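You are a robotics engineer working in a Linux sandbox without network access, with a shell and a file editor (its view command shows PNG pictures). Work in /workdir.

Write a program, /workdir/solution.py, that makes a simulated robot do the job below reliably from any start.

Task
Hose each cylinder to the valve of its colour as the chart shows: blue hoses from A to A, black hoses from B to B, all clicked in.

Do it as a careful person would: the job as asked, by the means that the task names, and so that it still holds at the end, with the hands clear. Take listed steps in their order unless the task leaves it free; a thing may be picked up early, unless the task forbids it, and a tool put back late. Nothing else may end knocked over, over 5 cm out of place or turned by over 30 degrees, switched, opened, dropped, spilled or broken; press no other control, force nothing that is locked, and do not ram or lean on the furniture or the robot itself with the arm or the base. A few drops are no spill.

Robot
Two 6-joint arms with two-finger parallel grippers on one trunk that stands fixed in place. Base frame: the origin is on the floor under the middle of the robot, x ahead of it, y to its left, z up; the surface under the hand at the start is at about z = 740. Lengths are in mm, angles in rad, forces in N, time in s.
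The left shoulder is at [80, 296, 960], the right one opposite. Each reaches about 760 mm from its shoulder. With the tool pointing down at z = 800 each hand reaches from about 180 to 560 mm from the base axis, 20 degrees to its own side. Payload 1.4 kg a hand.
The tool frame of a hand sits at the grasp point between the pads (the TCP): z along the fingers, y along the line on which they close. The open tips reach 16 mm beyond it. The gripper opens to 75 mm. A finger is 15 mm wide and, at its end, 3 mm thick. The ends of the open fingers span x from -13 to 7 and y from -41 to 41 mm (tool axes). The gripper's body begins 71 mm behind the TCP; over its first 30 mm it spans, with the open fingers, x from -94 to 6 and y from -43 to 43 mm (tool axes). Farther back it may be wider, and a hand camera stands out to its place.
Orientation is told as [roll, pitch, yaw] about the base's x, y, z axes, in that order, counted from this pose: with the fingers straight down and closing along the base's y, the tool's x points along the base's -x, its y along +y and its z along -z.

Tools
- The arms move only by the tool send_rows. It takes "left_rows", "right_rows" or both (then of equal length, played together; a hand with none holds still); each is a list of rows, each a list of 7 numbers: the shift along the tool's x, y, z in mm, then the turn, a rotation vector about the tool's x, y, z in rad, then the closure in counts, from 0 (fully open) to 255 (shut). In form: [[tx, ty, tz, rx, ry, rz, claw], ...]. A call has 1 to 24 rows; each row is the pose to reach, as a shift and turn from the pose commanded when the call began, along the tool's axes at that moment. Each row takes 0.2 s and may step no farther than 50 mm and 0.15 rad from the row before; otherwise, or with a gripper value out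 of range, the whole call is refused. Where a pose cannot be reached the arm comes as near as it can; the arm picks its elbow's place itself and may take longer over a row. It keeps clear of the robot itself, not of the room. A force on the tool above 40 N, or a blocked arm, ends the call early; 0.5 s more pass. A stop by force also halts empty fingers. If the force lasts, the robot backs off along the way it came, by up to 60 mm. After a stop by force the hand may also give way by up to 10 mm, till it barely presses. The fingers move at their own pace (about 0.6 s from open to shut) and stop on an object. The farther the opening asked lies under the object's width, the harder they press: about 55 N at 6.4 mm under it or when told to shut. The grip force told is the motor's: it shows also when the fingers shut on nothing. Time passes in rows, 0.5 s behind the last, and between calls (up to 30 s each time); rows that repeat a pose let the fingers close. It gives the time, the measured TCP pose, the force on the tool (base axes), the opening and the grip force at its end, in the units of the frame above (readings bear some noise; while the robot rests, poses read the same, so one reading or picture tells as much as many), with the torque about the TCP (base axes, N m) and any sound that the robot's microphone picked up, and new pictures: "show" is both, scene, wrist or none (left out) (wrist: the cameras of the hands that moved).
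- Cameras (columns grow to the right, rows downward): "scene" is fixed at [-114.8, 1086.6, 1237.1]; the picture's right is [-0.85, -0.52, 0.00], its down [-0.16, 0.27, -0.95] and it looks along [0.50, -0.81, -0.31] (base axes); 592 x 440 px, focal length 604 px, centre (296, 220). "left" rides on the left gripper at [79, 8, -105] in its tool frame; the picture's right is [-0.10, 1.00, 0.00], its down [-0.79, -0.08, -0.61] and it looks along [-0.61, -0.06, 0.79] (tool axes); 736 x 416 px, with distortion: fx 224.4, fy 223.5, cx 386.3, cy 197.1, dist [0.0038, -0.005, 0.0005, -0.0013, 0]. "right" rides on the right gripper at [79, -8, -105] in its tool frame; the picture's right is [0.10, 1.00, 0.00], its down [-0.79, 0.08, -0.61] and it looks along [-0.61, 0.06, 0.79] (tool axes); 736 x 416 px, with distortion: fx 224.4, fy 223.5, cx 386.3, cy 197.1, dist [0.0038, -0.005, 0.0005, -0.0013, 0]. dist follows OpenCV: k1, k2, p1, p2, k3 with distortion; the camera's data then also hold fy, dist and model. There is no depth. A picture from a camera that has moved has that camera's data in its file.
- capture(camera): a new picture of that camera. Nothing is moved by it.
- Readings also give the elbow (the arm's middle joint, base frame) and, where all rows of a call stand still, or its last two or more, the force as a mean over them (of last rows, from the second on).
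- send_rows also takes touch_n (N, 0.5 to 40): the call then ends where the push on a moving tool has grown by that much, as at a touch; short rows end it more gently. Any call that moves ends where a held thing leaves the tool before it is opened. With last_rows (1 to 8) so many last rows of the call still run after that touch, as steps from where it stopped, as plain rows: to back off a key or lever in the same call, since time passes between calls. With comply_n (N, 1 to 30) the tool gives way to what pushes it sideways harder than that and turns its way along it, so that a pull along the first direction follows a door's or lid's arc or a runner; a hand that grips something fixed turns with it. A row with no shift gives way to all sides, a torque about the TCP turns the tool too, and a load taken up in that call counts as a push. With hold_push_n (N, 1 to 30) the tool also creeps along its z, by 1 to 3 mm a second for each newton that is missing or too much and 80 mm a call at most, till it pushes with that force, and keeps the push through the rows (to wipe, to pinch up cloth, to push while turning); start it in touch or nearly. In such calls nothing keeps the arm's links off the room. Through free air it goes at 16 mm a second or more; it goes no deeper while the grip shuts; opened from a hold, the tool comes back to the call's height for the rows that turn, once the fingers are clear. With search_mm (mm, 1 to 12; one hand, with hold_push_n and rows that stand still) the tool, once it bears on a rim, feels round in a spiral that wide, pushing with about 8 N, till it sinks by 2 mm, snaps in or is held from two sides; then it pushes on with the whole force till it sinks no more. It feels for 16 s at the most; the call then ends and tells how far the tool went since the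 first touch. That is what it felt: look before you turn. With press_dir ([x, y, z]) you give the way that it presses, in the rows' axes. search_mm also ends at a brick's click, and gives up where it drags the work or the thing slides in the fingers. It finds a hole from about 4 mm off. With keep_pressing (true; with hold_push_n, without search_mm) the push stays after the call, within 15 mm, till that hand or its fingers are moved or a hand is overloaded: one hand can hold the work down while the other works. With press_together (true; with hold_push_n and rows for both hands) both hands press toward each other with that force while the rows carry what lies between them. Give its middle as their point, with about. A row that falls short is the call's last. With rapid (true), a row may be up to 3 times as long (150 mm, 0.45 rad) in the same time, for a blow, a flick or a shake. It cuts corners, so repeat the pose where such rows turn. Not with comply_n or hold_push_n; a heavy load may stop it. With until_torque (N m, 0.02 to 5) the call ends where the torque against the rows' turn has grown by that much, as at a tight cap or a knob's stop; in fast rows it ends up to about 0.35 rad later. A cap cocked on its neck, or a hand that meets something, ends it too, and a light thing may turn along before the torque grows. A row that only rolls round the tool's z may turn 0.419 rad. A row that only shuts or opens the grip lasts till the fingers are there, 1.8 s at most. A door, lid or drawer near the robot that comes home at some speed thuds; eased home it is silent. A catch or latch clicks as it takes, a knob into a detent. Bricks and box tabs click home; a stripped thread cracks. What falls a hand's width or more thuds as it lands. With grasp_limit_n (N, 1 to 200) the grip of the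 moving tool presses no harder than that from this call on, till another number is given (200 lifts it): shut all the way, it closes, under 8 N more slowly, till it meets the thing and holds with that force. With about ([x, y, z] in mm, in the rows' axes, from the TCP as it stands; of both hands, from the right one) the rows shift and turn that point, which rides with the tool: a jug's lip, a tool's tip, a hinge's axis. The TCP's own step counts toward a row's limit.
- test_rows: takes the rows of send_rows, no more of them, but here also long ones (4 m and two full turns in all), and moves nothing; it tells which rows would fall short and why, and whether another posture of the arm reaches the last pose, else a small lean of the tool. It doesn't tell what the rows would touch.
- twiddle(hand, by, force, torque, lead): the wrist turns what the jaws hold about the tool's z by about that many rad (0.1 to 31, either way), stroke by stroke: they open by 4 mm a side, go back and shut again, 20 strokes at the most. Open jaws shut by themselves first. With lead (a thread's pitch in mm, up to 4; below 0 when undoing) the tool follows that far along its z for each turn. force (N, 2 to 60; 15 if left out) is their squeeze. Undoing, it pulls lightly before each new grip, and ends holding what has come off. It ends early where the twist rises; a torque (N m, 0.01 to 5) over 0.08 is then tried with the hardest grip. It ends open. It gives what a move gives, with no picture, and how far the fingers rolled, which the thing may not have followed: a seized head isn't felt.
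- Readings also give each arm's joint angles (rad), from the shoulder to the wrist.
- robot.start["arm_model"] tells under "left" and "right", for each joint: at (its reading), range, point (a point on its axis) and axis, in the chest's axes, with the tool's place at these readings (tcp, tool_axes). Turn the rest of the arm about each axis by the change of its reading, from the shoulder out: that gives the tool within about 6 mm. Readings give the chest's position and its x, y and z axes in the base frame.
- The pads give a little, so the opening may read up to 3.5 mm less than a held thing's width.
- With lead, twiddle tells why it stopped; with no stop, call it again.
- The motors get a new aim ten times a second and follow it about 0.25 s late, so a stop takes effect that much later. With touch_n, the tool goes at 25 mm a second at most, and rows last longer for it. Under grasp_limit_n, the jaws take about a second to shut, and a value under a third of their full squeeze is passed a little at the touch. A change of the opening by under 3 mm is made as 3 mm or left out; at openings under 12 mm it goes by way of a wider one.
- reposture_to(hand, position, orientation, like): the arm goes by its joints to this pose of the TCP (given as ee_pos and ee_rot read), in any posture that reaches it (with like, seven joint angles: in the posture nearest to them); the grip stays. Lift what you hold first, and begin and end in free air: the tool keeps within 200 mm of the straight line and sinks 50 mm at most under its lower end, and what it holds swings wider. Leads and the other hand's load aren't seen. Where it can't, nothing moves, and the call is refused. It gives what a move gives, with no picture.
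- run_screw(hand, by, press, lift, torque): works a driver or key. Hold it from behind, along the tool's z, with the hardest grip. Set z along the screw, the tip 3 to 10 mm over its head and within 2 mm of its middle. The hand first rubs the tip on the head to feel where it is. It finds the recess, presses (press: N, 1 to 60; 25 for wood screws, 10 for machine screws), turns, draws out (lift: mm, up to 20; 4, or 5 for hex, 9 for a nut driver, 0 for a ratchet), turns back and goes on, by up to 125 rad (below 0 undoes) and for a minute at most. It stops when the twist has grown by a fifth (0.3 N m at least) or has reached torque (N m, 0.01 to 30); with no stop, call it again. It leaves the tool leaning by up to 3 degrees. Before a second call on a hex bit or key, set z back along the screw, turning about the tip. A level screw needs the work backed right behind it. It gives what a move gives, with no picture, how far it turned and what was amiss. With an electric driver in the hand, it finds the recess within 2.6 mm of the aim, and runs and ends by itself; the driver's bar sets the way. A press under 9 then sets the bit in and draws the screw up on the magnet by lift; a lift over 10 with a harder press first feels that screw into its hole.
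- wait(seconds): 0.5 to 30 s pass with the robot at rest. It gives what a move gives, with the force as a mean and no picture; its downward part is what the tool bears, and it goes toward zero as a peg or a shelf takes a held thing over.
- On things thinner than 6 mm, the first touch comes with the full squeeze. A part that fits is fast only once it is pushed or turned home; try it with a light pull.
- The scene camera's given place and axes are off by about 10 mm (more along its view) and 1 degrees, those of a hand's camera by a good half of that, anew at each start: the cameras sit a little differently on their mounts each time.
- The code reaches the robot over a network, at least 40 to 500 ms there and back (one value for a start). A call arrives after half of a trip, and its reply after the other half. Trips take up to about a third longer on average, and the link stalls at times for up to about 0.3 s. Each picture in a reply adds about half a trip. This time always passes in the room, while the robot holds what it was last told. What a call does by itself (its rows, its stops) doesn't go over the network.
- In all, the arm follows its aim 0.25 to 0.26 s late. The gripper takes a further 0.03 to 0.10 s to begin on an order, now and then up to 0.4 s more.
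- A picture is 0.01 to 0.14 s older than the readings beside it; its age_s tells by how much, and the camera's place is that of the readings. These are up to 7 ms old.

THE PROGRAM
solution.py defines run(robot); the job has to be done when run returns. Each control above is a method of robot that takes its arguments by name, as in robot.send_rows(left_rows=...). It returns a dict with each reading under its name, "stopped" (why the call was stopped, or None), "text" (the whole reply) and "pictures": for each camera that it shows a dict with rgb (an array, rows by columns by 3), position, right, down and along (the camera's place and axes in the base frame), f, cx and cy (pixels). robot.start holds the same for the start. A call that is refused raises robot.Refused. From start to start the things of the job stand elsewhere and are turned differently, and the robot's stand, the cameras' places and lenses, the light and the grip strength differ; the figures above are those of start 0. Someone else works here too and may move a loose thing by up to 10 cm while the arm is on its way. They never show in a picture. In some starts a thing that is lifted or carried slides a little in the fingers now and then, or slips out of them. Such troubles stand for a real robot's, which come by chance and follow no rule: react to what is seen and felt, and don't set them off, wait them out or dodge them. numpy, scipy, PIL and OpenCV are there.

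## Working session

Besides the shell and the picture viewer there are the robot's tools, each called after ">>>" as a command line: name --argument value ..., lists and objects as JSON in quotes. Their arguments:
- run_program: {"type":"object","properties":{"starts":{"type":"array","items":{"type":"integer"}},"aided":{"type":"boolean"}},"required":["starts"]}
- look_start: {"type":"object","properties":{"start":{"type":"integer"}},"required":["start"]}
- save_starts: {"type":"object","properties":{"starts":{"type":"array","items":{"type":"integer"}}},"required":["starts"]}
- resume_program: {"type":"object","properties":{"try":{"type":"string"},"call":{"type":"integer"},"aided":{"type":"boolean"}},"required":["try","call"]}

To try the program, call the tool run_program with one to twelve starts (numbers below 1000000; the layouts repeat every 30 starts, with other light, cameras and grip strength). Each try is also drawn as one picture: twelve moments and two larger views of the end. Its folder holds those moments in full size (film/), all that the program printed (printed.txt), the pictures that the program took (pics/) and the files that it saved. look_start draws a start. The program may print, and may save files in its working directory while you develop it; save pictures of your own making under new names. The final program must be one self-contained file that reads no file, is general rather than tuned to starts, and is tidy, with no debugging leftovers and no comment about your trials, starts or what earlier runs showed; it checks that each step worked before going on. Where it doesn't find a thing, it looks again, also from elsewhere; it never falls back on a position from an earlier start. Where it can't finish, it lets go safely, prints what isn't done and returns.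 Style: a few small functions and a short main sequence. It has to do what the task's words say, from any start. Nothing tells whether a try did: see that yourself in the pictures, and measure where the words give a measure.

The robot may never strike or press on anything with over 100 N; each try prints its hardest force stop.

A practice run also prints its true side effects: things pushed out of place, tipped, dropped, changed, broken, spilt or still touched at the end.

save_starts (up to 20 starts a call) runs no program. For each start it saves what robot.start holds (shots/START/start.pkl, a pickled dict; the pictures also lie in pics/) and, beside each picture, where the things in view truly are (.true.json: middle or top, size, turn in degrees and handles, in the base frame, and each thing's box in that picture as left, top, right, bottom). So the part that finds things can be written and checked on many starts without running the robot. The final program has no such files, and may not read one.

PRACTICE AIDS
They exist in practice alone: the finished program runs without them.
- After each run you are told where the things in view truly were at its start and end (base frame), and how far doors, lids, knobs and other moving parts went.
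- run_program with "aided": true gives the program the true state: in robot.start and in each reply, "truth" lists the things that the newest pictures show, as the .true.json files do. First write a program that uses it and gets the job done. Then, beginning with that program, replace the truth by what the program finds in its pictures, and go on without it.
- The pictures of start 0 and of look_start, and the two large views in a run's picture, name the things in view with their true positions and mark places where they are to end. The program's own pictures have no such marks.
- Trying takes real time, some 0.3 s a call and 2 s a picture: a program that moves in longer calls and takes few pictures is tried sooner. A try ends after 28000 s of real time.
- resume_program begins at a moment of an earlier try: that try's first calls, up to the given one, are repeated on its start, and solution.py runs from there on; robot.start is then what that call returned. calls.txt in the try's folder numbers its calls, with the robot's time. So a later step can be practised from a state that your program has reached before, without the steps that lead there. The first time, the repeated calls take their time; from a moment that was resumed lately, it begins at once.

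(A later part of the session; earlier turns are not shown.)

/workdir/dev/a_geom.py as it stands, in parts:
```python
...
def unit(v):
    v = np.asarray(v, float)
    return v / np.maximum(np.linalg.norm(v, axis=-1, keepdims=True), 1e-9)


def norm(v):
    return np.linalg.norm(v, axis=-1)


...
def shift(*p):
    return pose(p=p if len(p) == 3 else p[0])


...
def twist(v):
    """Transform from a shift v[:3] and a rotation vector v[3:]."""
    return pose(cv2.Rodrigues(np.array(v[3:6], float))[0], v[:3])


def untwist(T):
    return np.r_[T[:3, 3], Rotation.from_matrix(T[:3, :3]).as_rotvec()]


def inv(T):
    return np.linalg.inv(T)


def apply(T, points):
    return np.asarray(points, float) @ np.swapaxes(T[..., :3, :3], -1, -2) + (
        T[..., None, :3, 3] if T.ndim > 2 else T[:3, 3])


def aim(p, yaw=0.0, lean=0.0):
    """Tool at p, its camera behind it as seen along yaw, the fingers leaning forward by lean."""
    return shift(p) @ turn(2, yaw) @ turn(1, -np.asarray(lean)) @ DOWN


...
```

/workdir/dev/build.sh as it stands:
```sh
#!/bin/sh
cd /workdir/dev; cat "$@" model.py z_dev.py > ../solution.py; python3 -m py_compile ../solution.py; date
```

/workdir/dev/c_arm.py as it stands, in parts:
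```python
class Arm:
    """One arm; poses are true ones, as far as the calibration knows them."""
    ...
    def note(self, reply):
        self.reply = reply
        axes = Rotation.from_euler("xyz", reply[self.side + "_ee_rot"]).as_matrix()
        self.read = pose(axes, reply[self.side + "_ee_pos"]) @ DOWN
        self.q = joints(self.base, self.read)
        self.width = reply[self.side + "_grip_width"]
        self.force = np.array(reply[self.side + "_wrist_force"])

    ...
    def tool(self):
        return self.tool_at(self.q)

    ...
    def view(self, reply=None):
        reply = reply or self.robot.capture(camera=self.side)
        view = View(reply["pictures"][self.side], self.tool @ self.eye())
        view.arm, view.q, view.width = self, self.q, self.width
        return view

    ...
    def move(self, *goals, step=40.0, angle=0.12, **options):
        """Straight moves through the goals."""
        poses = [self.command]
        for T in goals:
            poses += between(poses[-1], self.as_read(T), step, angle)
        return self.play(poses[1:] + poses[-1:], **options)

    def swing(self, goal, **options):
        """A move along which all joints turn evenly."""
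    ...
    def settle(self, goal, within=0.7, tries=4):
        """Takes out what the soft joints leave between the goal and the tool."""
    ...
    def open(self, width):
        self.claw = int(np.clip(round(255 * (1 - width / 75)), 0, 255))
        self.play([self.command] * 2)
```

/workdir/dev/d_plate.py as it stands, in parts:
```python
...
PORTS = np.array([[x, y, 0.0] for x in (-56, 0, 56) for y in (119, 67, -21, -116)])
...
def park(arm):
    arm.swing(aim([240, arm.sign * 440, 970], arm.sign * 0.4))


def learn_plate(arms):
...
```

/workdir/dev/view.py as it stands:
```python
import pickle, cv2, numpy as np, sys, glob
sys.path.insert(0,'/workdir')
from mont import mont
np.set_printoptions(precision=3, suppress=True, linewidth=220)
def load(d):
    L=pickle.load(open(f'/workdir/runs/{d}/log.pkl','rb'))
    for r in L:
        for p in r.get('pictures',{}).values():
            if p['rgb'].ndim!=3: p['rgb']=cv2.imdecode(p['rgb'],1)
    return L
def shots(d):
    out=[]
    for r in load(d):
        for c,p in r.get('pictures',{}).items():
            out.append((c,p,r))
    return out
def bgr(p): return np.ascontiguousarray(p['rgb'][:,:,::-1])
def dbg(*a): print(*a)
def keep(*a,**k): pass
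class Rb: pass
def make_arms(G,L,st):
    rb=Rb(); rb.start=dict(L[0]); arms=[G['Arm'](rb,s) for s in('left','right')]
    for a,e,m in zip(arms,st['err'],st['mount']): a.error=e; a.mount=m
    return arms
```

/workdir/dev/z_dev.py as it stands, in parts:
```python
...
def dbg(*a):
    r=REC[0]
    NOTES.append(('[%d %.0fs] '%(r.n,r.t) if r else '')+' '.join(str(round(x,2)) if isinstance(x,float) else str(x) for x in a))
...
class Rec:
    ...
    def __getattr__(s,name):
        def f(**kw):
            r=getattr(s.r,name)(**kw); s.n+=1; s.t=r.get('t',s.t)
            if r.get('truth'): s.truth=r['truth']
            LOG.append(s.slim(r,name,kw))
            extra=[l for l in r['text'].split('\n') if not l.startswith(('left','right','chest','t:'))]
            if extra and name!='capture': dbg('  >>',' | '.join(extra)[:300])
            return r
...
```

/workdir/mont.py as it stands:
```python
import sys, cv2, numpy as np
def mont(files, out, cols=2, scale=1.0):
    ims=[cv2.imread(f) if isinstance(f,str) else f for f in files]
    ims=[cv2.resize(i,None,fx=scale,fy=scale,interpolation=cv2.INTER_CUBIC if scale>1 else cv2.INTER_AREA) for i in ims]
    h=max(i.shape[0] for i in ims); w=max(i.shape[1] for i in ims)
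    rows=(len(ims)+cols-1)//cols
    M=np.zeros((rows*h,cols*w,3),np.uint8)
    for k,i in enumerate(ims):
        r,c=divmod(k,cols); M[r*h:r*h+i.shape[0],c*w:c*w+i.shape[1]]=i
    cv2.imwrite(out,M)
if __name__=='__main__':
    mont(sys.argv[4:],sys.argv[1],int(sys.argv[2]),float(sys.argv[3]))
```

View /workdir/start0/pics/000_scene.png

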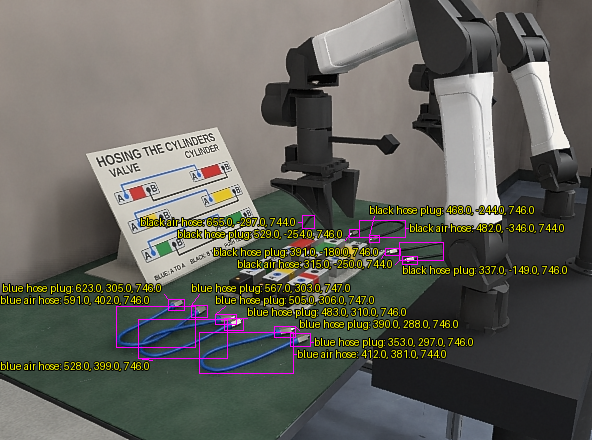

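View /workdir/start0/pics/000_left.png

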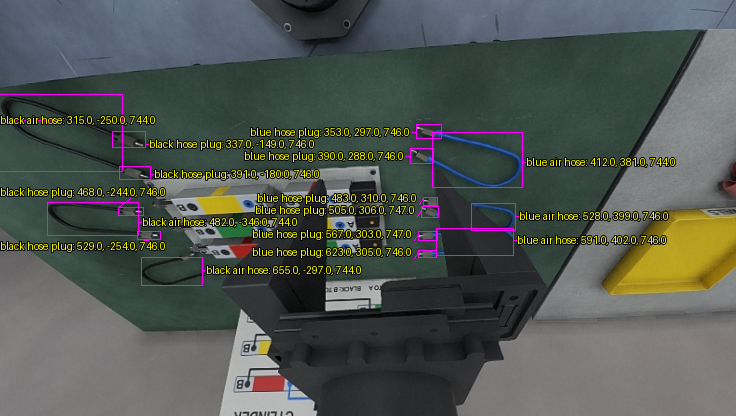

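```bash
cd /workdir; ls runs/008_start10 runs/008_start10/pics | head -80; cat runs/008_start10/notes.txt | cut -c1-220 | head -70; cat shots/3/pics/*left.true.json | head -c 2500
```

```text
runs/008_start10:
calls.txt
film
film.png
log.pkl
notes.txt
pics
printed.txt
solution.py

runs/008_start10/pics:
000_left.json
000_left.png
000_right.json
000_right.png
000_scene.json
000_scene.png
005_left.json
005_left.png
008_left.json
008_left.png
010_left.json
010_left.png
013_left.json
013_left.png
015_left.json
015_left.png
018_left.json
018_left.png
022_right.json
022_right.png
024_right.json
024_right.png
027_right.json
027_right.png
029_right.json
029_right.png
032_right.json
032_right.png
034_right.json
034_right.png
038_left.json
038_left.png
046_left.json
046_left.png
051_left.json
051_left.png
055_left.json
055_left.png
056_left.json
056_left.png
057_left.json
057_left.png
058_scene.json
058_scene.png
060_right.json
060_right.png
062_right.json
062_right.png
065_right.json
065_right.png
066_scene.json
066_scene.png
076_right.json
076_right.png
085_right.json
085_right.png
089_right.json
089_right.png
093_right.json
093_right.png
094_right.json
094_right.png
095_right.json
095_right.png
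096_scene.json
096_scene.png
098_left.json
098_left.png
100_left.json
[4 9s] calib 1 [398.747 -20.869 778.012   0.028] 0.07 [ 0.   0.1  0.1 -0.7 -0.  -0.   0.   0.   0.8  0.  -0.   0. ] [0. 0. 0. 0. 0. 0. 0. 0. 0. 0. 0. 0.]
[6 13s] left [190.895  78.364 918.012] True
[8 16s] left [427.449 205.021 948.012] True
[10 19s] left [375.014 -66.55  918.012] True
[12 22s] left [327.099  37.152 978.012] True
[14 25s] left [382.886 188.77  918.012] True
[14 25s] calib 6 [401.156 -22.821 778.031  -0.001] 0.73 [ 0.   0.1  0.5 -0.6  0.3 -1.6 -7.  -4.3  0.2  0.5 -0.2  0.1] [0. 0. 0. 0. 0. 0. 0. 0. 0. 0. 0. 0.]
[17 31s] calib 7 [400.733 -23.161 778.055  -0.002] 0.71 [-0.1  0.1  0.5 -0.6  0.3 -1.6 -7.  -4.3  0.1  0.5 -0.2  0.1] [-0.8  0.6  0.5 -0.4  0.6 -0.4 -0.9 -0.8  1.6 -0.1  0.1  0. ]
[19 35s] right [405.733 -23.172 948.055] True
[21 38s] right [ 435.286 -233.235  918.055] True
[23 41s] right [375.892  51.892 918.055] True
[25 43s] right [330.701 -38.013 978.055] True
[27 46s] right [ 390.414 -173.14   888.055] True
[27 46s] calib 12 [399.014 -25.108 778.119  -0.007] 0.76 [-0.4  0.1  0.5 -0.6  0.3 -1.6 -7.  -4.4  0.2  0.5 -0.2  0.1] [-0.3  0.3  0.1  0.6 -0.2 -1.  -1.3 -2.1  5.4 -0.8  0.4  0.1]
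[38 60s]   >> stopped in row 2 (left hand): the force on the tool changed by as much as was asked; the commanded pose now lies on the row's line, as far along as the tool got
[38 60s] touch [433.99  430.287 754.907] [ 0.8 -0.3 -1.6]
[40 62s] width 4.4 [434.295 430.387 755.304]
[44 69s]    T blue air hose [269.0, 64.0, 881.0] None None [[238.0, 41.0, 798.0], [318.0, 62.0, 806.0], [310.0, 67.0, 863.0], [232.0, 68.0, 917.0]] 948.0
[44 69s]    T blue hose plug [239.0, 38.0, 781.0] -1.0 12 None None
[44 69s]    T blue hose plug [320.0, 62.0, 789.0] 2.0 9 None None
[45 69s]    T blue air hose [268.0, 72.0, 881.0] None None [[236.0, 62.0, 795.0], [314.0, 80.0, 805.0], [314.0, 80.0, 805.0], [232.0, 71.0, 910.0]] 948.0
[45 69s]    T blue hose plug [237.0, 61.0, 778.0] -1.0 4 None None
[45 69s]    T blue hose plug [316.0, 82.0, 789.0] 1.0 8 None None
[46 69s]    T blue air hose [266.0, 82.0, 881.0] None None [[301.0, 77.0, 912.0], [305.0, 90.0, 805.0], [234.0, 99.0, 797.0], [233.0, 75.0, 925.0]] 948.0
[46 69s]    T blue hose plug [234.0, 103.0, 781.0] 0.0 13 None None
[46 69s]    T blue hose plug [305.0, 92.0, 788.0] 0.0 9 None None
[49 72s]    T blue air hose [267.0, 80.0, 881.0] None None [[233.0, 74.0, 924.0], [303.0, 78.0, 906.0], [309.0, 90.0, 805.0], [235.0, 91.0, 796.0]] 948.0
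[49 72s]    T blue hose plug [235.0, 94.0, 779.0] 0.0 9 None None
[49 72s]    T blue hose plug [310.0, 92.0, 789.0] 0.0 10 None None
[51 74s]    T blue air hose [267.0, 70.0, 880.0] None None [[236.0, 66.0, 794.0], [310.0, 66.0, 804.0], [306.0, 70.0, 862.0], [232.0, 71.0, 910.0]] 948.0
[51 74s]    T blue hose plug [236.0, 66.0, 778.0] -1.0 1 None None
[51 74s]    T blue hose plug [312.0, 65.0, 788.0] 1.0 5 None None
[53 76s]    T blue air hose [267.0, 77.0, 881.0] None None [[232.0, 74.0, 917.0], [303.0, 76.0, 898.0], [309.0, 83.0, 805.0], [235.0, 84.0, 795.0]] 948.0
[53 76s]    T blue hose plug [235.0, 86.0, 778.0] 0.0 7 None None
[53 76s]    T blue hose plug [310.0, 85.0, 788.0] 0.0 8 None None
[70 102s]   >> stopped in row 1 (right hand): the force on the tool changed by as much as was asked; the commanded pose now lies on the row's line, as far along as the tool got
[70 102s] touch [ 328.925 -414.146  755.029] [-0.2 -1.   1.1]
[72 104s] width 4.4 [ 328.323 -414.744  755.233]
[76 110s]    T black air hose [271.0, -69.0, 889.0] None None [[231.0, -70.0, 901.0], [322.0, -67.0, 816.0], [322.0, -67.0, 816.0], [236.0, -64.0, 801.0]] 955.0
[76 110s]    T black hose plug [237.0, -64.0, 784.0] 0.0 1 None None
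[76 110s]    T black hose plug [324.0, -67.0, 799.0] -1.0 8 None None
[77 110s]    T black air hose [271.0, -70.0, 889.0] None None [[231.0, -70.0, 901.0], [322.0, -67.0, 816.0], [322.0, -67.0, 816.0], [231.0, -70.0, 894.0]] 955.0
[77 110s]    T black hose plug [237.0, -65.0, 784.0] 0.0 1 None None
[77 110s]    T black hose plug [324.0, -67.0, 799.0] 0.0 8 None None
[78 110s]    T black air hose [270.0, -72.0, 889.0] None None [[231.0, -73.0, 894.0], [320.0, -72.0, 816.0], [320.0, -72.0, 816.0], [231.0, -72.0, 901.0]] 955.0
[78 110s]    T black hose plug [237.0, -73.0, 784.0] 0.0 2 None None
[78 110s]    T black hose plug [322.0, -73.0, 799.0] 0.0 7 None None
[81 114s]    T black air hose [270.0, -70.0, 889.0] None None [[231.0, -71.0, 901.0], [321.0, -68.0, 816.0], [321.0, -68.0, 816.0], [231.0, -71.0, 901.0]] 955.0
[81 114s]    T black hose plug [237.0, -67.0, 784.0] 0.0 1 None None
[81 114s]    T black hose plug [323.0, -68.0, 799.0] 0.0 7 None None
[83 116s]    T black air hose [270.0, -70.0, 889.0] None None [[231.0, -70.0, 901.0], [321.0, -68.0, 816.0], [321.0, -68.0, 816.0], [231.0, -70.0, 894.0]] 955.0
[83 116s]    T black hose plug [237.0, -67.0, 784.0] 0.0 1 None None
[83 116s]    T black hose plug [323.0, -68.0, 799.0] 0.0 7 None None
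[85 118s]    T black air hose [270.0, -73.0, 889.0] None None [[231.0, -74.0, 894.0], [321.0, -75.0, 816.0], [321.0, -75.0, 816.0], [231.0, -73.0, 902.0]] 955.0
[85 118s]    T black hose plug [237.0, -76.0, 784.0] 0.0 3 None None
[85 118s]    T black hose plug [323.0, -76.0, 799.0] 0.0 8 None None
cpu 5
{"time_s": 0.0, "things": [{"name": "blue air hose", "centre": [322.0, 179.0, 744.0], "corners": [[321.0, 90.0, 746.0], [361.0, 232.0, 743.0], [323.0, 245.0, 743.0], [264.0, 115.0, 746.0]], "top_z": 746.0, "box": [381, 89, 474, 146]}, {"name": "blue hose plug", "centre": [257.0, 100.0, 746.0], "size": [15.0, 13.0, 38.0], "yaw": -24.0, "tilt": 90, "foot_top_z": [740.0, 753.0], "box": [371, 78, 396, 94]}, {"name": "blue hose plug", "centre": [314.0, 75.0, 746.0], "size": [15.0, 13.0, 38.0], "yaw": -24.0, "tilt": 90, "foot_top_z": [740.0, 753.0], "box": [359, 118, 383, 130]}, {"name": "blue air hose", "centre": [473.0, 321.0, 744.0], "corners": [[470.0, 231.0, 746.0], [512.0, 373.0, 743.0], [475.0, 389.0, 743.0], [415.0, 259.0, 746.0]], "top_z": 746.0, "box": [474, 167, 530, 203]}, {"name": "blue hose plug", "centre": [408.0, 245.0, 746.0], "size": [15.0, 13.0, 38.0], "yaw": -27.0, "tilt": 90, "foot_top_z": [740.0, 753.0], "box": [456, 160, 475, 170]}, {"name": "blue hose plug", "centre": [463.0, 216.0, 746.0], "size": [15.0, 13.0, 38.0], "yaw": -27.0, "tilt": 90, "foot_top_z": [740.0, 753.0], "box": [439, 184, 452, 193]}, {"name": "blue air hose", "centre": [563.0, 377.0, 744.0], "corners": [[568.0, 289.0, 746.0], [601.0, 427.0, 743.0], [558.0, 442.0, 743.0], [509.0, 308.0, 746.0]], "top_z": 746.0, "box": [495, 202, 541, 227]}, {"name": "blue hose plug", "centre": [504.0, 292.0, 746.0], "size": [15.0, 13.0, 38.0], "yaw": -17.0, "tilt": 90, "foot_top_z": [740.0, 753.0]}, {"name":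 "blue hose plug", "centre": [563.0, 273.0, 746.0], "size": [15.0, 13.0, 38.0], "yaw": -17.0, "tilt": 90, "foot_top_z": [740.0, 753.0]}, {"name": "black air hose", "centre": [308.0, -332.0, 744.0], "corners": [[292.0, -395.0, 743.0], [338.0, -391.0, 743.0], [330.0, -248.0, 746.0], [269.0, -255.0, 746.0]], "top_z": 746.0, "box": [87, 112, 185, 162]}, {"name": "black hose plug", "centre": [267.0, -238.0, 746.0], "size": [15.0, 13.0, 38.0], "yaw": 6.0, "tilt": 90, "foot_top_z": [740.0, 753.0], "box": [153, 105, 179, 118]}, {"name": "black hose plug", "centre": [328.0, -231.0, 746.0], "size": [15.0, 13.0, 38.0], "yaw": 6.0, "tilt": 90, "foot_top_z": [740.0, 753.0], "box": [183, 141, 206, 152]}, {"name": "black air hose", "centre": [461.0, -418.0, 744.0], "corners": [[443.0, -479.0, 743.0], [489.0, -477.0, 743.0], [486.0, -334.0, 746.0], [425.0, -338.0, 746.0]], "top_z": 746.0, "box": [113, 193, 190, 221]}, {"name": "black hose plug", "centre": [423.0, -322.0, 746.0], "size": [15.0, 13.0, 
```

```bash
cd /workdir; python3 mont.py v/a.png 2 1 runs/008_start10/pics/057_left.png runs/008_start10/pics/060_right.png runs/008_start10/pics/062_right.png runs/008_start10/pics/065_right.png runs/008_start10/pics/095_right.png runs/008_start10/pics/100_left.png
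```

```text
(no output)
```

View /workdir/v/a.png

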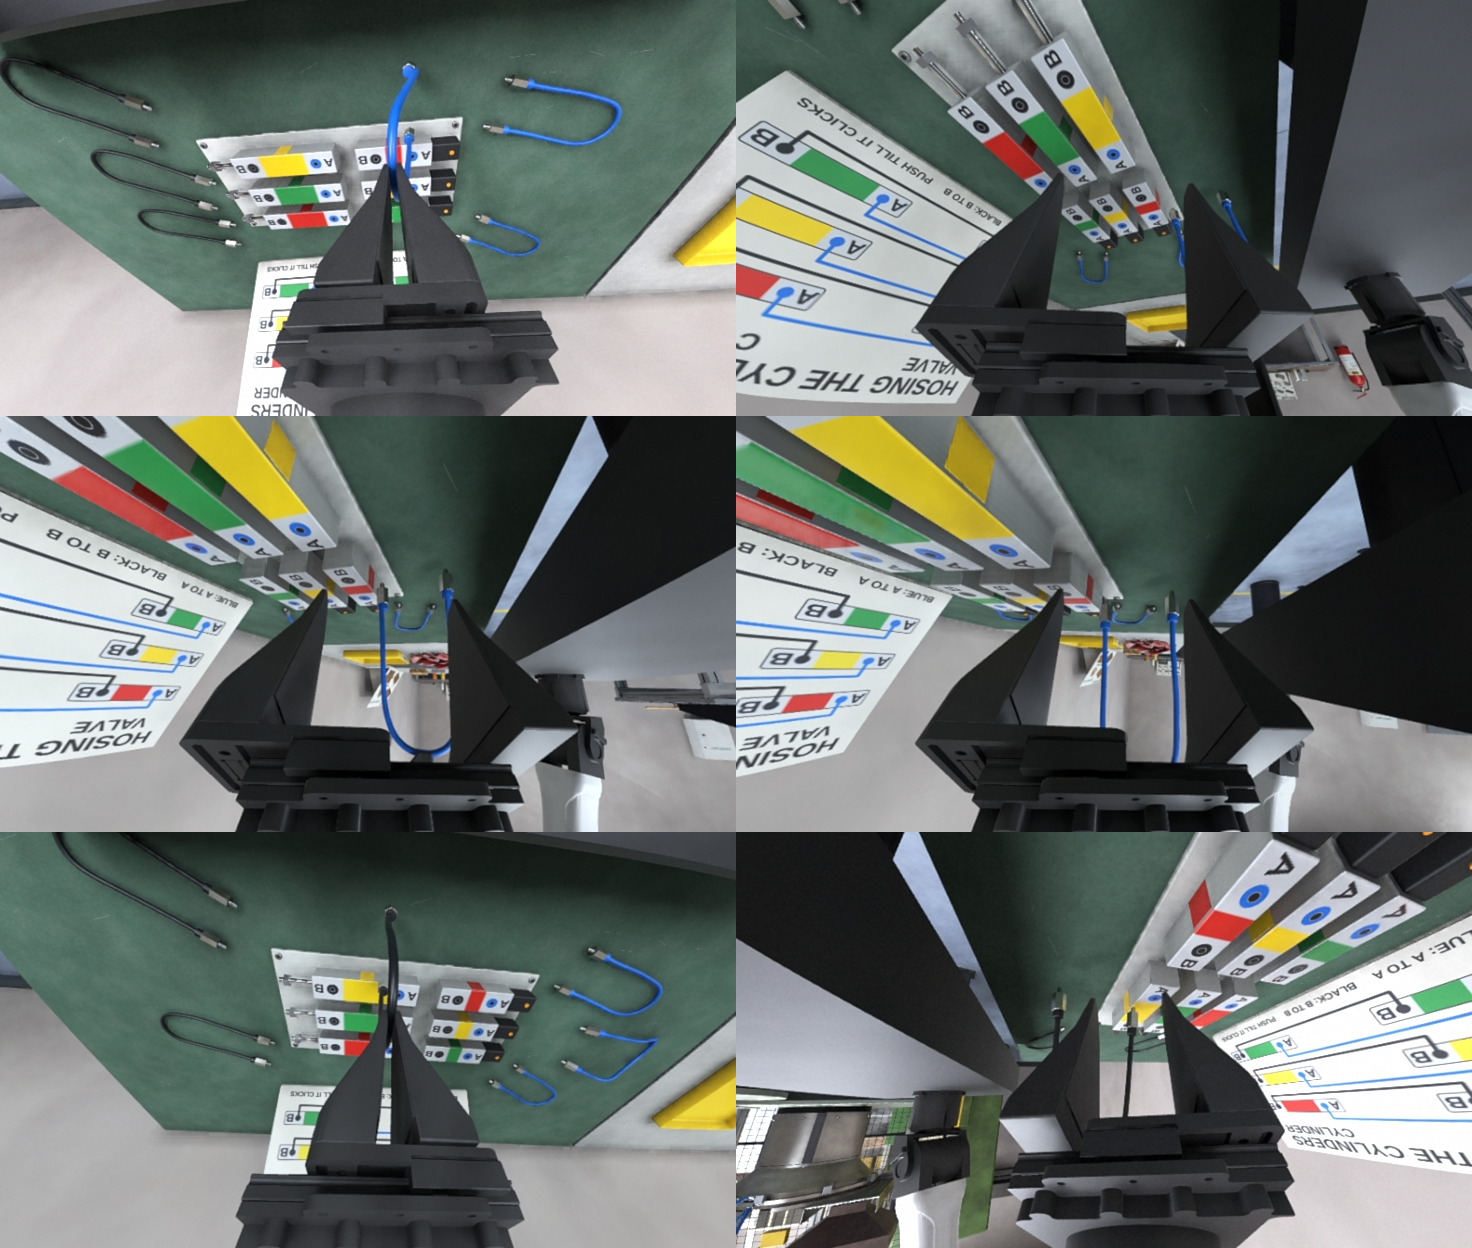

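```bash
cd /workdir/dev; cat > e7.py <<'EOF'
def state(plate):
    return dict(place=plate.place.copy(),err=[a.error.copy() for a in plate.arms],mount=[a.mount for a in plate.arms],q=[a.q for a in plate.arms],w=[a.width for a in plate.arms])
def things(robot,name): return [t for t in robot.truth if t['name']==name]
def tell(robot,col):
    for t in robot.truth:
        if t['name'].startswith(col) and t['centre'][2]>750: dbg('   T',t['name'],t['centre'],t.get('yaw'),t.get('tilt'),t.get('corners'),t.get('top_z'))
def look(plate,arm,col,tag=''):
    for a in plate.arms: a.note(arm.reply if arm.reply['t']>=a.reply['t'] else a.reply)
    keep('look',st=state(plate),side=arm.side,what=tag); v=arm.view(); dbg('look',tag,arm.side,arm.tool[:3,3]); tell(arm.robot,col); return v
def nearest(robot,col,p):
    return min((np.array(t['centre']) for t in things(robot,col+' hose plug')),key=lambda c:norm(c-p))
def head(arm,p): return np.arctan2(p[1]-arm.base[1],p[0]-arm.base[0])
def take(plate,Q,col,guess,lean=0.7):
    robot=Q.robot; Q.open(36)
    h=head(Q,guess); d=np.array([np.cos(h),np.sin(h),0])
    Q.swing(aim(guess-40*d+[0,0,130],h,0.2))
    Q.move(aim(guess-45*d+[0,0,45],h,0.25)); look(plate,Q,col,'far')
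    c=nearest(robot,col,guess)
    for dh in(0.5,-0.5):
        dd=np.array([np.cos(h+dh),np.sin(h+dh),0])
        Q.move(aim(c-40*dd+[0,0,30],h+dh,0.4)); look(plate,Q,col,'side')
    c=nearest(robot,col,c)
    G=aim(c+[0,0,9],h,lean)
    Q.move(shift(-35*d)@G); Q.settle(shift(-35*d)@G); look(plate,Q,col,'near')
    Q.move(G,step=15); Q.settle(G); look(plate,Q,col,'at')
    Q.open(0); dbg('width',Q.width,Q.tool[:3,3]); look(plate,Q,col,'held')
    return h
def run(robot):
    L,R=arms=[Arm(robot,s) for s in('left','right')]
    plate=learn_plate(arms)
    keep('cal',st=state(plate))
    for P,Q,col in((L,R,'blue'),):
        s=P.sign
        P.open(30); P.view()
        h=sorted(things(robot,col+' air hose'),key=lambda t:t['centre'][0])[0]
        C=np.array(h['corners']); C=C[np.argsort(-s*C[:,1])]; a=C[:2].mean(0); d=unit((C[2:].mean(0)-a)*[1,1,0]); a=a-d*1
        yaw=np.arctan2(d[1],d[0])+s*np.pi/2; a[2]=740+16
        P.swing(aim(a+[0,0,80],yaw)); P.move(aim(a+[0,0,15],yaw)); P.settle(aim(a+[0,0,15],yaw)); P.view()
        P.move(aim(a-[0,0,15],yaw),touch_n=5); dbg('touch',P.tool[:3,3],P.force)
        P.move(shift(0,0,1)@P.tool); P.open(0); dbg('width',P.width,P.tool[:3,3]); P.view()
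        P.move(aim(a+[0,0,230],yaw),step=25)
        c=np.array([plate.place[0]-170,0,0])
        P.move(aim(c+[0,s*45,975],-s*1.4),step=25); look(plate,P,col,'hang')
        P.move(aim(c+[0,s*45,935],-s*1.4),step=6); look(plate,P,col,'stand'); look(plate,P,col,'stand')
        g=nearest(robot,col,c+[0,0,760])
        P.move(shift(0,0,759-g[2]-1 if g[2]>760 else 0)@P.tool,step=6); look(plate,P,col,'stand')
        hq=take(plate,Q,col,nearest(robot,col,c+[0,0,760]))
        robot.capture(camera='scene')
        P.open(30); P.move(shift(0,s*30,60)@P.tool); look(plate,P,col,'released'); park(P)
        for lean,z in((0.7,900),(0.35,950),(0.0,970)):
            Q.move(aim(c+[-30,-s*60,z],hq,lean),step=20); robot.wait(seconds=2); look(plate,Q,col,'present');robot.capture(camera='scene'); tell(robot,col)
        g=min((np.array(t['centre']) for t in things(robot,col+' hose plug') if t['centre'][2]>750),key=lambda c:c[2])
        Q.move(shift(0,0,759-g[2]-1)@Q.tool,step=6); look(plate,Q,col,'stand2')
        g[2]=759
        hp=take(plate,P,col,nearest(robot,col,g))
        robot.capture(camera='scene')
        P.move(shift(0,0,100)@P.tool,step=20)
        pv,pc=apply(plate.T,PORTS[[8,6]])
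        L.move(aim(pv+[0,20,110],head(L,pv),0.7),step=25) if False else None
        A=aim(pv+[0,20,110],head(L,pv),0.7); B=aim(pc+[0,-30,110],head(R,pc),0.7)
        for k in range(1,5):
            for arm,T in((L,A),(R,B)):
                arm.move(arm.tool@twist(untwist(inv(arm.tool)@T)/(5-k)),step=25)
        look(plate,L,col,'over'); look(plate,R,col,'over'); robot.capture(camera='scene')
        for arm,p in((L,pv),(R,pc)):
            T=aim(p+[0,0,45],head(arm,p),0.7); arm.move(T,step=20); arm.settle(T)
            look(plate,L,col,'above'); look(plate,R,col,'above'); robot.capture(camera='scene')
        keep('end',st=state(plate))
EOF
./build.sh a_geom.py b_kin.py c_arm.py d_plate.py e7.py
```

```text
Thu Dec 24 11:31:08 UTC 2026
```

>>> run_program --starts '[10]' --aided true

```text
start 10: the program ran to its end; ended at 152 s after 140 calls; force stops 0; side effects: air blue hose0 is still touched; picture: runs/009_start10/film.png
truly, at the start (base frame, mm): blue air hose middle [322.0, 320.0, 744.0]; blue hose plug middle [266.0, 234.0, 746.0], turned -15.0 degrees; blue hose plug middle [325.0, 217.0, 746.0], turned -15.0 degrees; blue air hose middle [419.0, 368.0, 744.0]; blue hose plug middle [365.0, 281.0, 746.0], turned -14.0 degrees; blue hose plug middle [425.0, 265.0, 746.0], turned -14.0 degrees; blue air hose middle [586.0, 302.0, 744.0]; blue hose plug middle [510.0, 232.0, 746.0], turned -30.0 degrees; blue hose plug middle [563.0, 201.0, 746.0], turned -30.0 degrees; black air hose middle [226.0, -376.0, 744.0]; black hose plug middle [247.0, -275.0, 746.0], turned -29.0 degrees; black hose plug middle [301.0, -306.0, 746.0], turned -29.0 degrees; black air hose middle [358.0, -360.0, 744.0]; black hose plug middle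 [377.0, -258.0, 746.0], turned -28.0 degrees; black hose plug middle [431.0, -287.0, 746.0], turned -28.0 degrees; black air hose middle [479.0, -379.0, 744.0]
truly, at the end (base frame, mm): blue air hose middle [179.0, 43.0, 834.0]; blue hose plug middle [240.0, 76.0, 755.0], turned -92.0 degrees; blue hose plug middle [234.0, -1.0, 755.0], turned -94.0 degrees; blue air hose middle [419.0, 368.0, 744.0]; blue hose plug middle [365.0, 281.0, 746.0], turned -14.0 degrees; blue hose plug middle [425.0, 265.0, 746.0], turned -14.0 degrees; blue air hose middle [586.0, 302.0, 744.0]; blue hose plug middle [510.0, 232.0, 746.0], turned -30.0 degrees; blue hose plug middle [563.0, 201.0, 746.0], turned -30.0 degrees; black air hose middle [226.0, -376.0, 744.0]; black hose plug middle [247.0, -275.0, 746.0], turned -29.0 degrees; black hose plug middle [301.0, -306.0, 746.0], turned -29.0 degrees; black air hose middle [358.0, -360.0, 744.0]; black hose plug middle [377.0, -258.0, 746.0], turned -28.0 degrees; black hose plug middle [431.0, -287.0, 746.0], turned -28.0 degrees; black air hose middle [479.0, -379.0, 744.0]
```

```bash
cd /workdir; grep -v 'air hose' runs/009_start10/notes.txt | cut -c1-260 | tail -n +15
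```

```text
[37 59s]   >> stopped in row 1 (left hand): the force on the tool changed by as much as was asked; the commanded pose now lies on the row's line, as far along as the tool got
[37 59s] touch [337.593 380.171 753.652] [0.5 0.  1.7]
[39 61s] width 4.6 [337.302 380.573 754.149]
[43 68s] look hang left [230.196  45.059 975.318]
[43 68s]    T blue hose plug [223.0, 80.0, 793.0] -80.0 3 None None
[43 68s]    T blue hose plug [238.0, 3.0, 801.0] -79.0 2 None None
[45 70s] look stand left [230.283  44.6   936.932]
[45 70s]    T blue hose plug [248.0, 77.0, 758.0] -79.0 13 None None
[45 70s]    T blue hose plug [251.0, 1.0, 764.0] -80.0 7 None None
[46 70s] look stand left [230.283  44.6   936.932]
[46 70s]    T blue hose plug [249.0, 77.0, 758.0] -79.0 12 None None
[46 70s]    T blue hose plug [257.0, 2.0, 765.0] -80.0 9 None None
[48 72s] look stand left [230.461  44.333 933.033]
[48 72s]    T blue hose plug [247.0, 78.0, 758.0] -80.0 18 None None
[48 72s]    T blue hose plug [236.0, -4.0, 760.0] -80.0 5 None None
[52 76s] look far right [ 295.319 -135.482  914.393]
[52 76s]    T blue hose plug [248.0, 78.0, 758.0] -80.0 17 None None
[52 76s]    T blue hose plug [244.0, -1.0, 760.0] -80.0 5 None None
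[54 77s] look side right [ 295.318 -135.482  914.293]
[54 77s]    T blue hose plug [248.0, 78.0, 758.0] -80.0 17 None None
[54 77s]    T blue hose plug [244.0, -1.0, 760.0] -80.0 5 None None
[56 78s] look side right [ 295.317 -135.581  914.293]
[56 78s]    T blue hose plug [248.0, 78.0, 758.0] -80.0 17 None None
[56 78s]    T blue hose plug [244.0, -1.0, 760.0] -80.0 5 None None
[62 82s] look near right [ 295.218 -135.581  914.293]
[62 82s]    T blue hose plug [248.0, 78.0, 758.0] -80.0 16 None None
[62 82s]    T blue hose plug [244.0, -1.0, 761.0] -80.0 5 None None
[68 86s] look at right [ 295.118 -135.581  914.194]
[68 86s]    T blue hose plug [248.0, 78.0, 758.0] -80.0 17 None None
[68 86s]    T blue hose plug [244.0, -1.0, 761.0] -80.0 5 None None
[69 87s] width 0.0 [ 295.213 -135.678  914.095]
[70 87s] look held right [ 295.213 -135.678  914.095]
[70 87s]    T blue hose plug [248.0, 78.0, 758.0] -80.0 17 None None
[70 87s]    T blue hose plug [245.0, -1.0, 761.0] -80.0 6 None None
[74 90s] look released left [225.878  74.83  990.994]
[74 90s]    T blue hose plug [240.0, 78.0, 755.0] -95.0 42 None None
[74 90s]    T blue hose plug [234.0, 0.0, 755.0] -96.0 40 None None
[78 99s] look present right [201.13  -59.967 898.645]
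[78 99s]    T blue hose plug [240.0, 78.0, 755.0] -94.0 42 None None
[78 99s]    T blue hose plug [234.0, 0.0, 755.0] -96.0 40 None None
[79 99s]    T blue hose plug [240.0, 78.0, 755.0] -94.0 42 None None
[79 99s]    T blue hose plug [234.0, 0.0, 755.0] -96.0 40 None None
[82 103s] look present right [199.172 -59.808 948.465]
[82 103s]    T blue hose plug [240.0, 78.0, 755.0] -94.0 42 None None
[82 103s]    T blue hose plug [234.0, 0.0, 755.0] -96.0 40 None None
[83 103s]    T blue hose plug [240.0, 78.0, 755.0] -94.0 42 None None
[83 103s]    T blue hose plug [234.0, 0.0, 755.0] -96.0 40 None None
[86 107s] look present right [199.39  -60.842 968.284]
[86 107s]    T blue hose plug [240.0, 78.0, 755.0] -94.0 42 None None
[86 107s]    T blue hose plug [234.0, 0.0, 755.0] -96.0 40 None None
[87 107s]    T blue hose plug [240.0, 78.0, 755.0] -94.0 42 None None
[87 107s]    T blue hose plug [234.0, 0.0, 755.0] -96.0 40 None None
[89 108s] look stand2 right [199.986 -60.842 968.88 ]
[89 108s]    T blue hose plug [240.0, 78.0, 755.0] -94.0 42 None None
[89 108s]    T blue hose plug [234.0, 0.0, 755.0] -96.0 40 None None
[93 114s] look far left [215.923 114.928 801.803]
[93 114s]    T blue hose plug [240.0, 78.0, 755.0] -94.0 42 None None
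[93 114s]    T blue hose plug [234.0, 0.0, 755.0] -96.0 40 None None
[95 115s] look side left [210.037 103.169 793.643]
[95 115s]    T blue hose plug [238.0, 75.0, 754.0] -94.0 46 None None
[95 115s]    T blue hose plug [234.0, -1.0, 755.0] -96.0 40 None None
[97 117s] look side left [217.418 109.309 789.189]
[97 117s]    T blue hose plug [239.0, 76.0, 754.0] -93.0 43 None None
[97 117s]    T blue hose plug [234.0, -1.0, 755.0] -95.0 39 None None
[103 121s] look near left [217.518 109.308 789.189]
[103 121s]    T blue hose plug [239.0, 76.0, 754.0] -93.0 43 None None
[103 121s]    T blue hose plug [234.0, -1.0, 755.0] -95.0 39 None None
[109 125s] look at left [217.516 109.309 789.186]
[109 125s]    T blue hose plug [239.0, 76.0, 754.0] -93.0 43 None None
[109 125s]    T blue hose plug [234.0, -1.0, 755.0] -95.0 39 None None
[110 126s] width 0.0 [217.517 109.406 788.792]
[111 126s] look held left [217.517 109.406 788.792]
[111 126s]    T blue hose plug [240.0, 76.0, 755.0] -93.0 41 None None
[111 126s]    T blue hose plug [234.0, -1.0, 755.0] -95.0 39 None None
[122 139s] look over left [455.065 111.927 890.782]
[122 139s]    T blue hose plug [240.0, 76.0, 755.0] -92.0 41 None None
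[122 139s]    T blue hose plug [234.0, -1.0, 755.0] -94.0 39 None None
[123 139s] look over right [398.699 -77.141 891.075]
[123 139s]    T blue hose plug [240.0, 76.0, 755.0] -92.0 41 None None
[130 145s] look above left [457.008  92.903 822.627]
[130 145s]    T blue hose plug [240.0, 76.0, 755.0] -92.0 41 None None
[130 145s]    T blue hose plug [234.0, -1.0, 755.0] -94.0 39 None None
[131 145s] look above right [398.299 -76.942 890.683]
[131 145s]    T blue hose plug [240.0, 76.0, 755.0] -92.0 41 None None
[131 145s]    T blue hose plug [234.0, -1.0, 755.0] -94.0 39 None None
[138 151s] look above left [457.008  92.903 822.627]
[138 151s]    T blue hose plug [240.0, 76.0, 755.0] -92.0 41 None None
[138 151s]    T blue hose plug [234.0, -1.0, 755.0] -94.0 39 None None
[139 151s] look above right [397.219 -46.679 820.9  ]
[139 151s]    T blue hose plug [240.0, 76.0, 755.0] -92.0 41 None None
[139 151s]    T blue hose plug [234.0, -1.0, 755.0] -94.0 39 None None
cpu 6
```

View /workdir/runs/009_start10/film.png

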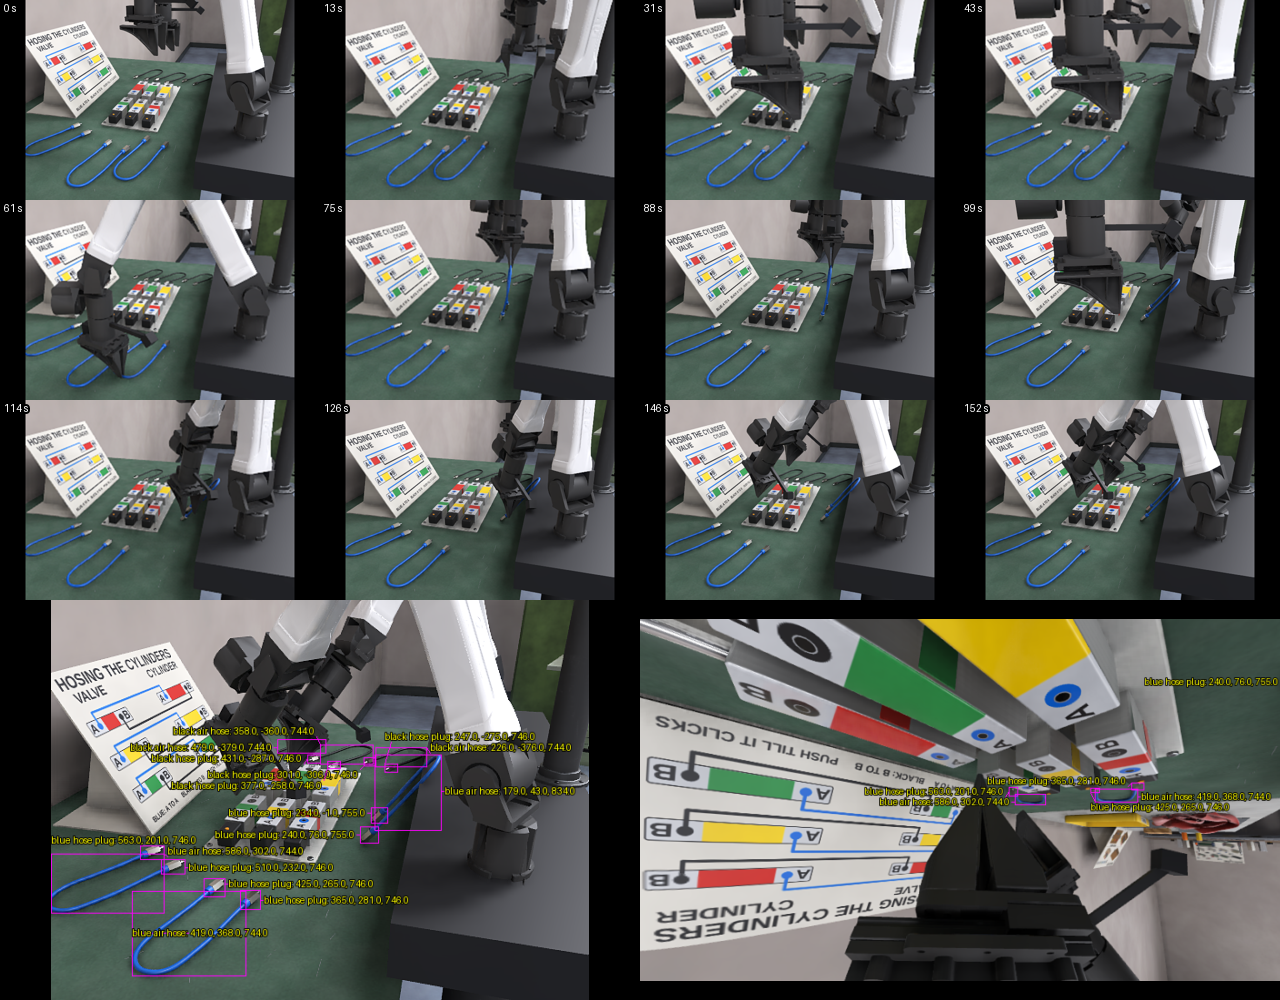

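```bash
cd /workdir/dev; python3 -c "
from view import *
L=load('009_start10')
for r in L:
    if r.get('call')=='send_rows' and r['n'] in (50,51,53,91,92,94): print(r['n'],[k for k in r.keys() if k not in ('pictures','truth')],'\n',r['text'][:1500],'\n')
"; sed -n 50,60p ../runs/009_start10/calls.txt | cut -c1-250
```

```text
50 ['stopped', 'text', 't', 'left_ee_pos', 'left_ee_rot', 'left_wrist_force', 'left_torque', 'left_grip_width', 'left_grasp_force', 'left_joint angles', 'left_elbow', 'right_ee_pos', 'right_ee_rot', 'right_wrist_force', 'right_torque', 'right_grip_width', 'right_grasp_force', 'right_joint angles', 'right_elbow', 'right hand out of reach, approached as far as the arm can', "right joints allow a turn about the tool's z of", 'chest position', 'chest axes', 'call', 'n', 'kw'] 
 t: 75.4
left_ee_pos: [230.1, 45.3, 935.8]
left_ee_rot: [-0.01, 0.0, -1.359]
left_wrist_force: [0.4, 0.0, 0.6]
left_torque: [0.03, 0.0, -0.02]
left_grip_width: 4.6
left_grasp_force: 51.3
left_joint angles: [1.025, 0.302, 0.0, 1.653, 1.19, 1.562, -0.335]
left_elbow: [111.0, 216.0, 1212.0]
right_ee_pos: [298.3, -132.0, 916.5]
right_ee_rot: [-0.005, -0.171, 0.7]
right_wrist_force: [0.3, 0.6, 1.0]
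right_torque: [-0.06, 0.01, -0.02]
right_grip_width: 35.9
right_grasp_force: 0.0
right_joint angles: [0.621, 0.112, 0.0, 1.946, 0.913, 1.564, -0.079]
right_elbow: [99.8, -271.0, 1222.0]
right hand out of reach, approached as far as the arm can: row 10 (row 10: the arm would meet the other arm; short by 13.0 mm and 0.035 rad)
right joints allow a turn about the tool's z of: [2.269, 0.0]
chest position: [-0.0, 0.0, 960.1]
chest axes: [[1.0, 0.0, 0.0], [0.0, 1.0, 0.0], [0.0, 0.0, 1.0]] 

51 ['stopped', 'text', 't', 'left_ee_pos', 'left_ee_rot', 'left_wrist_force', 'left_torque', 'left_grip_width', 'left_grasp_force', 'left_joint angles', 'left_elbow', 'right_ee_pos', 'right_ee_rot', 'right_wrist_force', 'right_torque', 'right_grip_width', 'right_grasp_force', 'right_joint angles', 'right_elbow', 'right hand out of reach, approached as far as the arm can', "right joints allow a turn about the tool's z of", 'chest position', 'chest axes', 'call', 'n', 'kw'] 
 t: 76.2
left_ee_pos: [230.1, 45.3, 935.8]
left_ee_rot: [-0.01, 0.0, -1.359]
left_wrist_force: [0.3, 0.5, 0.1]
left_torque: [0.0, 0.01, 0.02]
left_grip_width: 4.6
left_grasp_force: 51.7
left_joint angles: [1.025, 0.302, 0.0, 1.653, 1.19, 1.562, -0.335]
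left_elbow: [111.0, 216.0, 1212.0]
right_ee_pos: [297.2, -132.1, 915.4]
right_ee_rot: [-0.005, -0.167, 0.698]
right_wrist_force: [-0.6, 0.1, 0.2]
right_torque: [0.02, 0.01, 0.0]
right_grip_width: 35.9
right_grasp_force: 0.1
right_joint angles: [0.623, 0.112, 0.0, 1.95, 0.911, 1.564, -0.075]
right_elbow: [99.8, -271.0, 1222.0]
right hand out of reach, approached as far as the arm can: row 1 (row 1: the arm would meet the other arm; short by 32.0 mm and 0.07 rad)
right joints allow a turn about the tool's z of: [2.269, 0.0]
chest position: [-0.0, 0.0, 960.1]
chest axes: [[1.0, 0.0, 0.0], [0.0, 1.0, 0.0], [0.0, 0.0, 1.0]] 

53 ['stopped', 'text', 't', 'left_ee_pos', 'left_ee_rot', 'left_wrist_force', 'left_torque', 'left_grip_width', 'left_grasp_force', 'left_joint angles', 'left_elbow', 'right_ee_pos', 'right_ee_rot', 'right_wrist_force', 'right_torque', 'right_grip_width', 'right_grasp_force', 'right_joint angles', 'right_elbow', 'right hand out of reach, approached as far as the arm can', "right joints allow a turn about the tool's z of", 'chest position', 'chest axes', 'call', 'n', 'kw'] 
 t: 77.1
left_ee_pos: [230.1, 45.3, 935.8]
left_ee_rot: [-0.01, 0.0, -1.359]
left_wrist_force: [-0.3, 0.8, 1.0]
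left_torque: [0.06, 0.03, 0.02]
left_grip_width: 4.6
left_grasp_force: 51.9
left_joint angles: [1.025, 0.302, 0.0, 1.653, 1.19, 1.562, -0.335]
left_elbow: [111.0, 216.0, 1212.0]
right_ee_pos: [297.2, -132.1, 915.3]
right_ee_rot: [-0.005, -0.167, 0.698]
right_wrist_force: [-0.5, -0.3, -0.1]
right_torque: [0.04, 0.03, 0.02]
right_grip_width: 35.9
right_grasp_force: 0.0
right_joint angles: [0.623, 0.112, 0.0, 1.951, 0.911, 1.564, -0.075]
right_elbow: [99.8, -271.0, 1222.0]
right hand out of reach, approached as far as the arm can: row 1 (row 1: the arm would meet the other arm; short by 20.0 mm and 0.105 rad)
right joints allow a turn about the tool's z of: [2.269, 0.0]
chest position: [-0.0, 0.0, 960.1]
chest axes: [[1.0, 0.0, 0.0], [0.0, 1.0, 0.0], [0.0, 0.0, 1.0]] 

91 ['stopped', 'text', 't', 'left_ee_pos', 'left_ee_rot', 'left_wrist_force', 'left_torque', 'left_grip_width', 'left_grasp_force', 'left_joint angles', 'left_elbow', 'left hand out of reach, approached as far as the arm can', 'right_ee_pos', 'right_ee_rot', 'right_wrist_force', 'right_torque', 'right_grip_width', 'right_grasp_force', 'right_joint angles', 'right_elbow', "left joints allow a turn about the tool's z of", 'chest position', 'chest axes', 'call', 'n', 'kw'] 
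 t: 112.6
left_ee_pos: [235.3, 126.4, 891.5]
left_ee_rot: [-0.009, -0.182, -0.763]
left_wrist_force: [1.6, -2.1, -0.4]
left_torque: [0.02, -0.02, 0.04]
left_grip_width: 35.5
left_grasp_force: 0.2
left_joint angles: [0.773, -0.037, 0.0, 2.203, 0.794, 1.564, 0.01]
left_elbow: [67.1, 292.9, 1223.9]
left hand out of reach, approached as far as the arm can: row 11 (row 11: the arm would meet the other arm; short by 27.0 mm and 0.087 rad)
right_ee_pos: [200.3, -57.2, 969.4]
right_ee_rot: [0.0, -0.024, 1.059]
right_wrist_force: [0.2, -2.2, -0.1]
right_torque: [-0.01, 0.0, -0.03]
right_grip_width: 0.0
right_grasp_force: 40.3
right_joint angles: [1.049, 0.176, 0.0, 1.67, 1.271, 1.571, -0.01]
right_elbow: [92.8, -242.0, 1220.0]
left joints allow a turn about the tool's z of: [0.0, -2.094]
chest position: [-0.0, 0.0, 960.1]
chest axes: [[1.0, 0.0, 0.0], [0.0, 1.0, 0.0], [0.0, 0.0, 1.0]] 

92 ['stopped', 'text', 't', 'left_ee_pos', 'left_ee_rot', 'left_wrist_force', 'left_torque', 'left_grip_width', 'left_grasp_force', 'left_joint angles', 'left_elbow', 'right_ee_pos', 'right_ee_rot', 'right_wrist_force', 'right_torque', 'right_grip_width', 'right_grasp_force', 'right_joint angles', 'right_elbow', "left joints allow a turn about the tool's z of", 'chest position', 'chest axes', 'call', 'n', 'kw'] 
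 t: 114.0
left_ee_pos: [216.4, 114.0, 803.8]
left_ee_rot: [-0.01, -0.253, -0.846]
left_wrist_force: [1.3, -1.5, -0.6]
left_torque: [-0.01, 0.07, -0.05]
left_grip_width: 35.5
left_grasp_force: 0.0
left_joint angles: [0.864, 0.093, 0.0, 2.489, 0.307, 1.564, 0.016]
left_elbow: [89.0, 266.0, 1223.1]
right_ee_pos: [200.3, -57.2, 969.5]
right_ee_rot: [0.0, -0.024, 1.058]
right_wrist_force: [0.1, 0.1, -0.4]
right_torque: [0.02, -0.01, 0.0]
right_grip_width: 0.0
right_grasp_force: 39.8
right_joint angles: [1.049, 0.176, 0.0, 1.67, 1.271, 1.571, -0.01]
right_elbow: [92.8, -242.0, 1220.0]
left joints allow a turn about the tool's z of: [0.175, -1.92]
chest position: [-0.0, 0.0, 960.1]
chest axes: [[1.0, 0.0, 0.0], [0.0, 1.0, 0.0], [0.0, 0.0, 1.0]] 

94 ['stopped', 'text', 't', 'left_ee_pos', 'left_ee_rot', 'left_wrist_force', 'left_torque', 'left_grip_width', 'left_grasp_force', 'left_joint angles', 'left_elbow', 'left hand out of reach, approached as far as the arm can', 'right_ee_pos', 'right_ee_rot', 'right_wrist_force', 'right_torque', 'right_grip_width', 'right_grasp_force', 'right_joint angles', 'right_elbow', "left joints allow a turn about the tool's z of", 'chest position', 'chest axes', 'call', 'n', 'kw'] 
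 t: 115.3
left_ee_pos: [210.8, 101.9, 795.5]
left_ee_rot: [-0.003, -0.325, -0.605]
left_wrist_force: [0.9, 0.6, 1.3]
left_torque: [0.03, 0.07, -0.07]
left_grip_width: 35.5
left_grasp_force: 0.1
left_joint angles: [0.932, 0.093, 0.0, 2.543, 0.197, 1.67, 0.311]
left_elbow: [85.9, 264.1, 1223.1]
left hand out of reach, approached as far as the arm can: row 3 (row 3: the arm would meet the other arm; short by 3.0 mm and 0.052 rad)
right_ee_pos: [200.3, -57.2, 969.5]
right_ee_rot: [0.0, -0.024, 1.059]
right_wrist_force: [-0.3, 0.0, -0.4]
right_torque: [0.03, -0.02, -0.04]
right_grip_width: 0.0
right_grasp_force: 40.2
right_joint angles: [1.049, 0.176, 0.0, 1.669, 1.271, 1.571, -0.01]
right_elbow: [92.8, -242.0, 1220.0]
left joints allow a turn about the tool's z of: [0.0, -1.222]
chest position: [-0.0, 0.0, 960.1]
chest axes: [[1.0, 0.0, 0.0], [0.0, 1.0, 0.0], [0.0, 0.0, 1.0]] 

50 75.4 s send_rows
51 76.2 s send_rows
52 76.2 s capture
53 77.1 s send_rows
54 77.2 s capture
55 78.0 s send_rows
56 78.1 s capture
57 78.9 s send_rows
58 79.7 s send_rows
59 80.5 s send_rows
60 81.2 s send_rows
```

```bash
cd /workdir/dev; sed -i "s/if not l.startswith(('left','right','chest','t:'))\]/if not l.startswith(('left_','right_','chest','t:','left joints','right joints'))]/" z_dev.py; cat > e8.py <<'EOF'
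import time
def rows(arm,Ts): return [[*map(float,untwist(inv(arm.command)@T)),arm.claw] for T in Ts]
def run(robot):
    L,R=arms=[Arm(robot,s) for s in('left','right')]
    for a in arms: park(a)
    A=aim([330,60,900],-0.8,0.7); 
    far=aim([330,-200,900],0.8,0.7); near=aim([330,40,900],0.8,0.7)
    t=time.time()
    r=robot.test_rows(left_rows=rows(L,[A,A]),right_rows=rows(R,[far,near])); print(r['text']); print([k for k in r])
    r=robot.test_rows(left_rows=rows(L,[A]*6),right_rows=rows(R,[far,near,far,shift(0,0,-100)@near,far,shift(0,0,100)@near])); print(r['text'])
    r=robot.test_rows(left_rows=rows(L,[A]*12),right_rows=rows(R,[shift(0,20*k,0)@far for k in range(12)])); print(r['text'])
    print(time.time()-t)
EOF
./build.sh a_geom.py b_kin.py c_arm.py d_plate.py e8.py
```

```text
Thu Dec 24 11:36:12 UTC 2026
```

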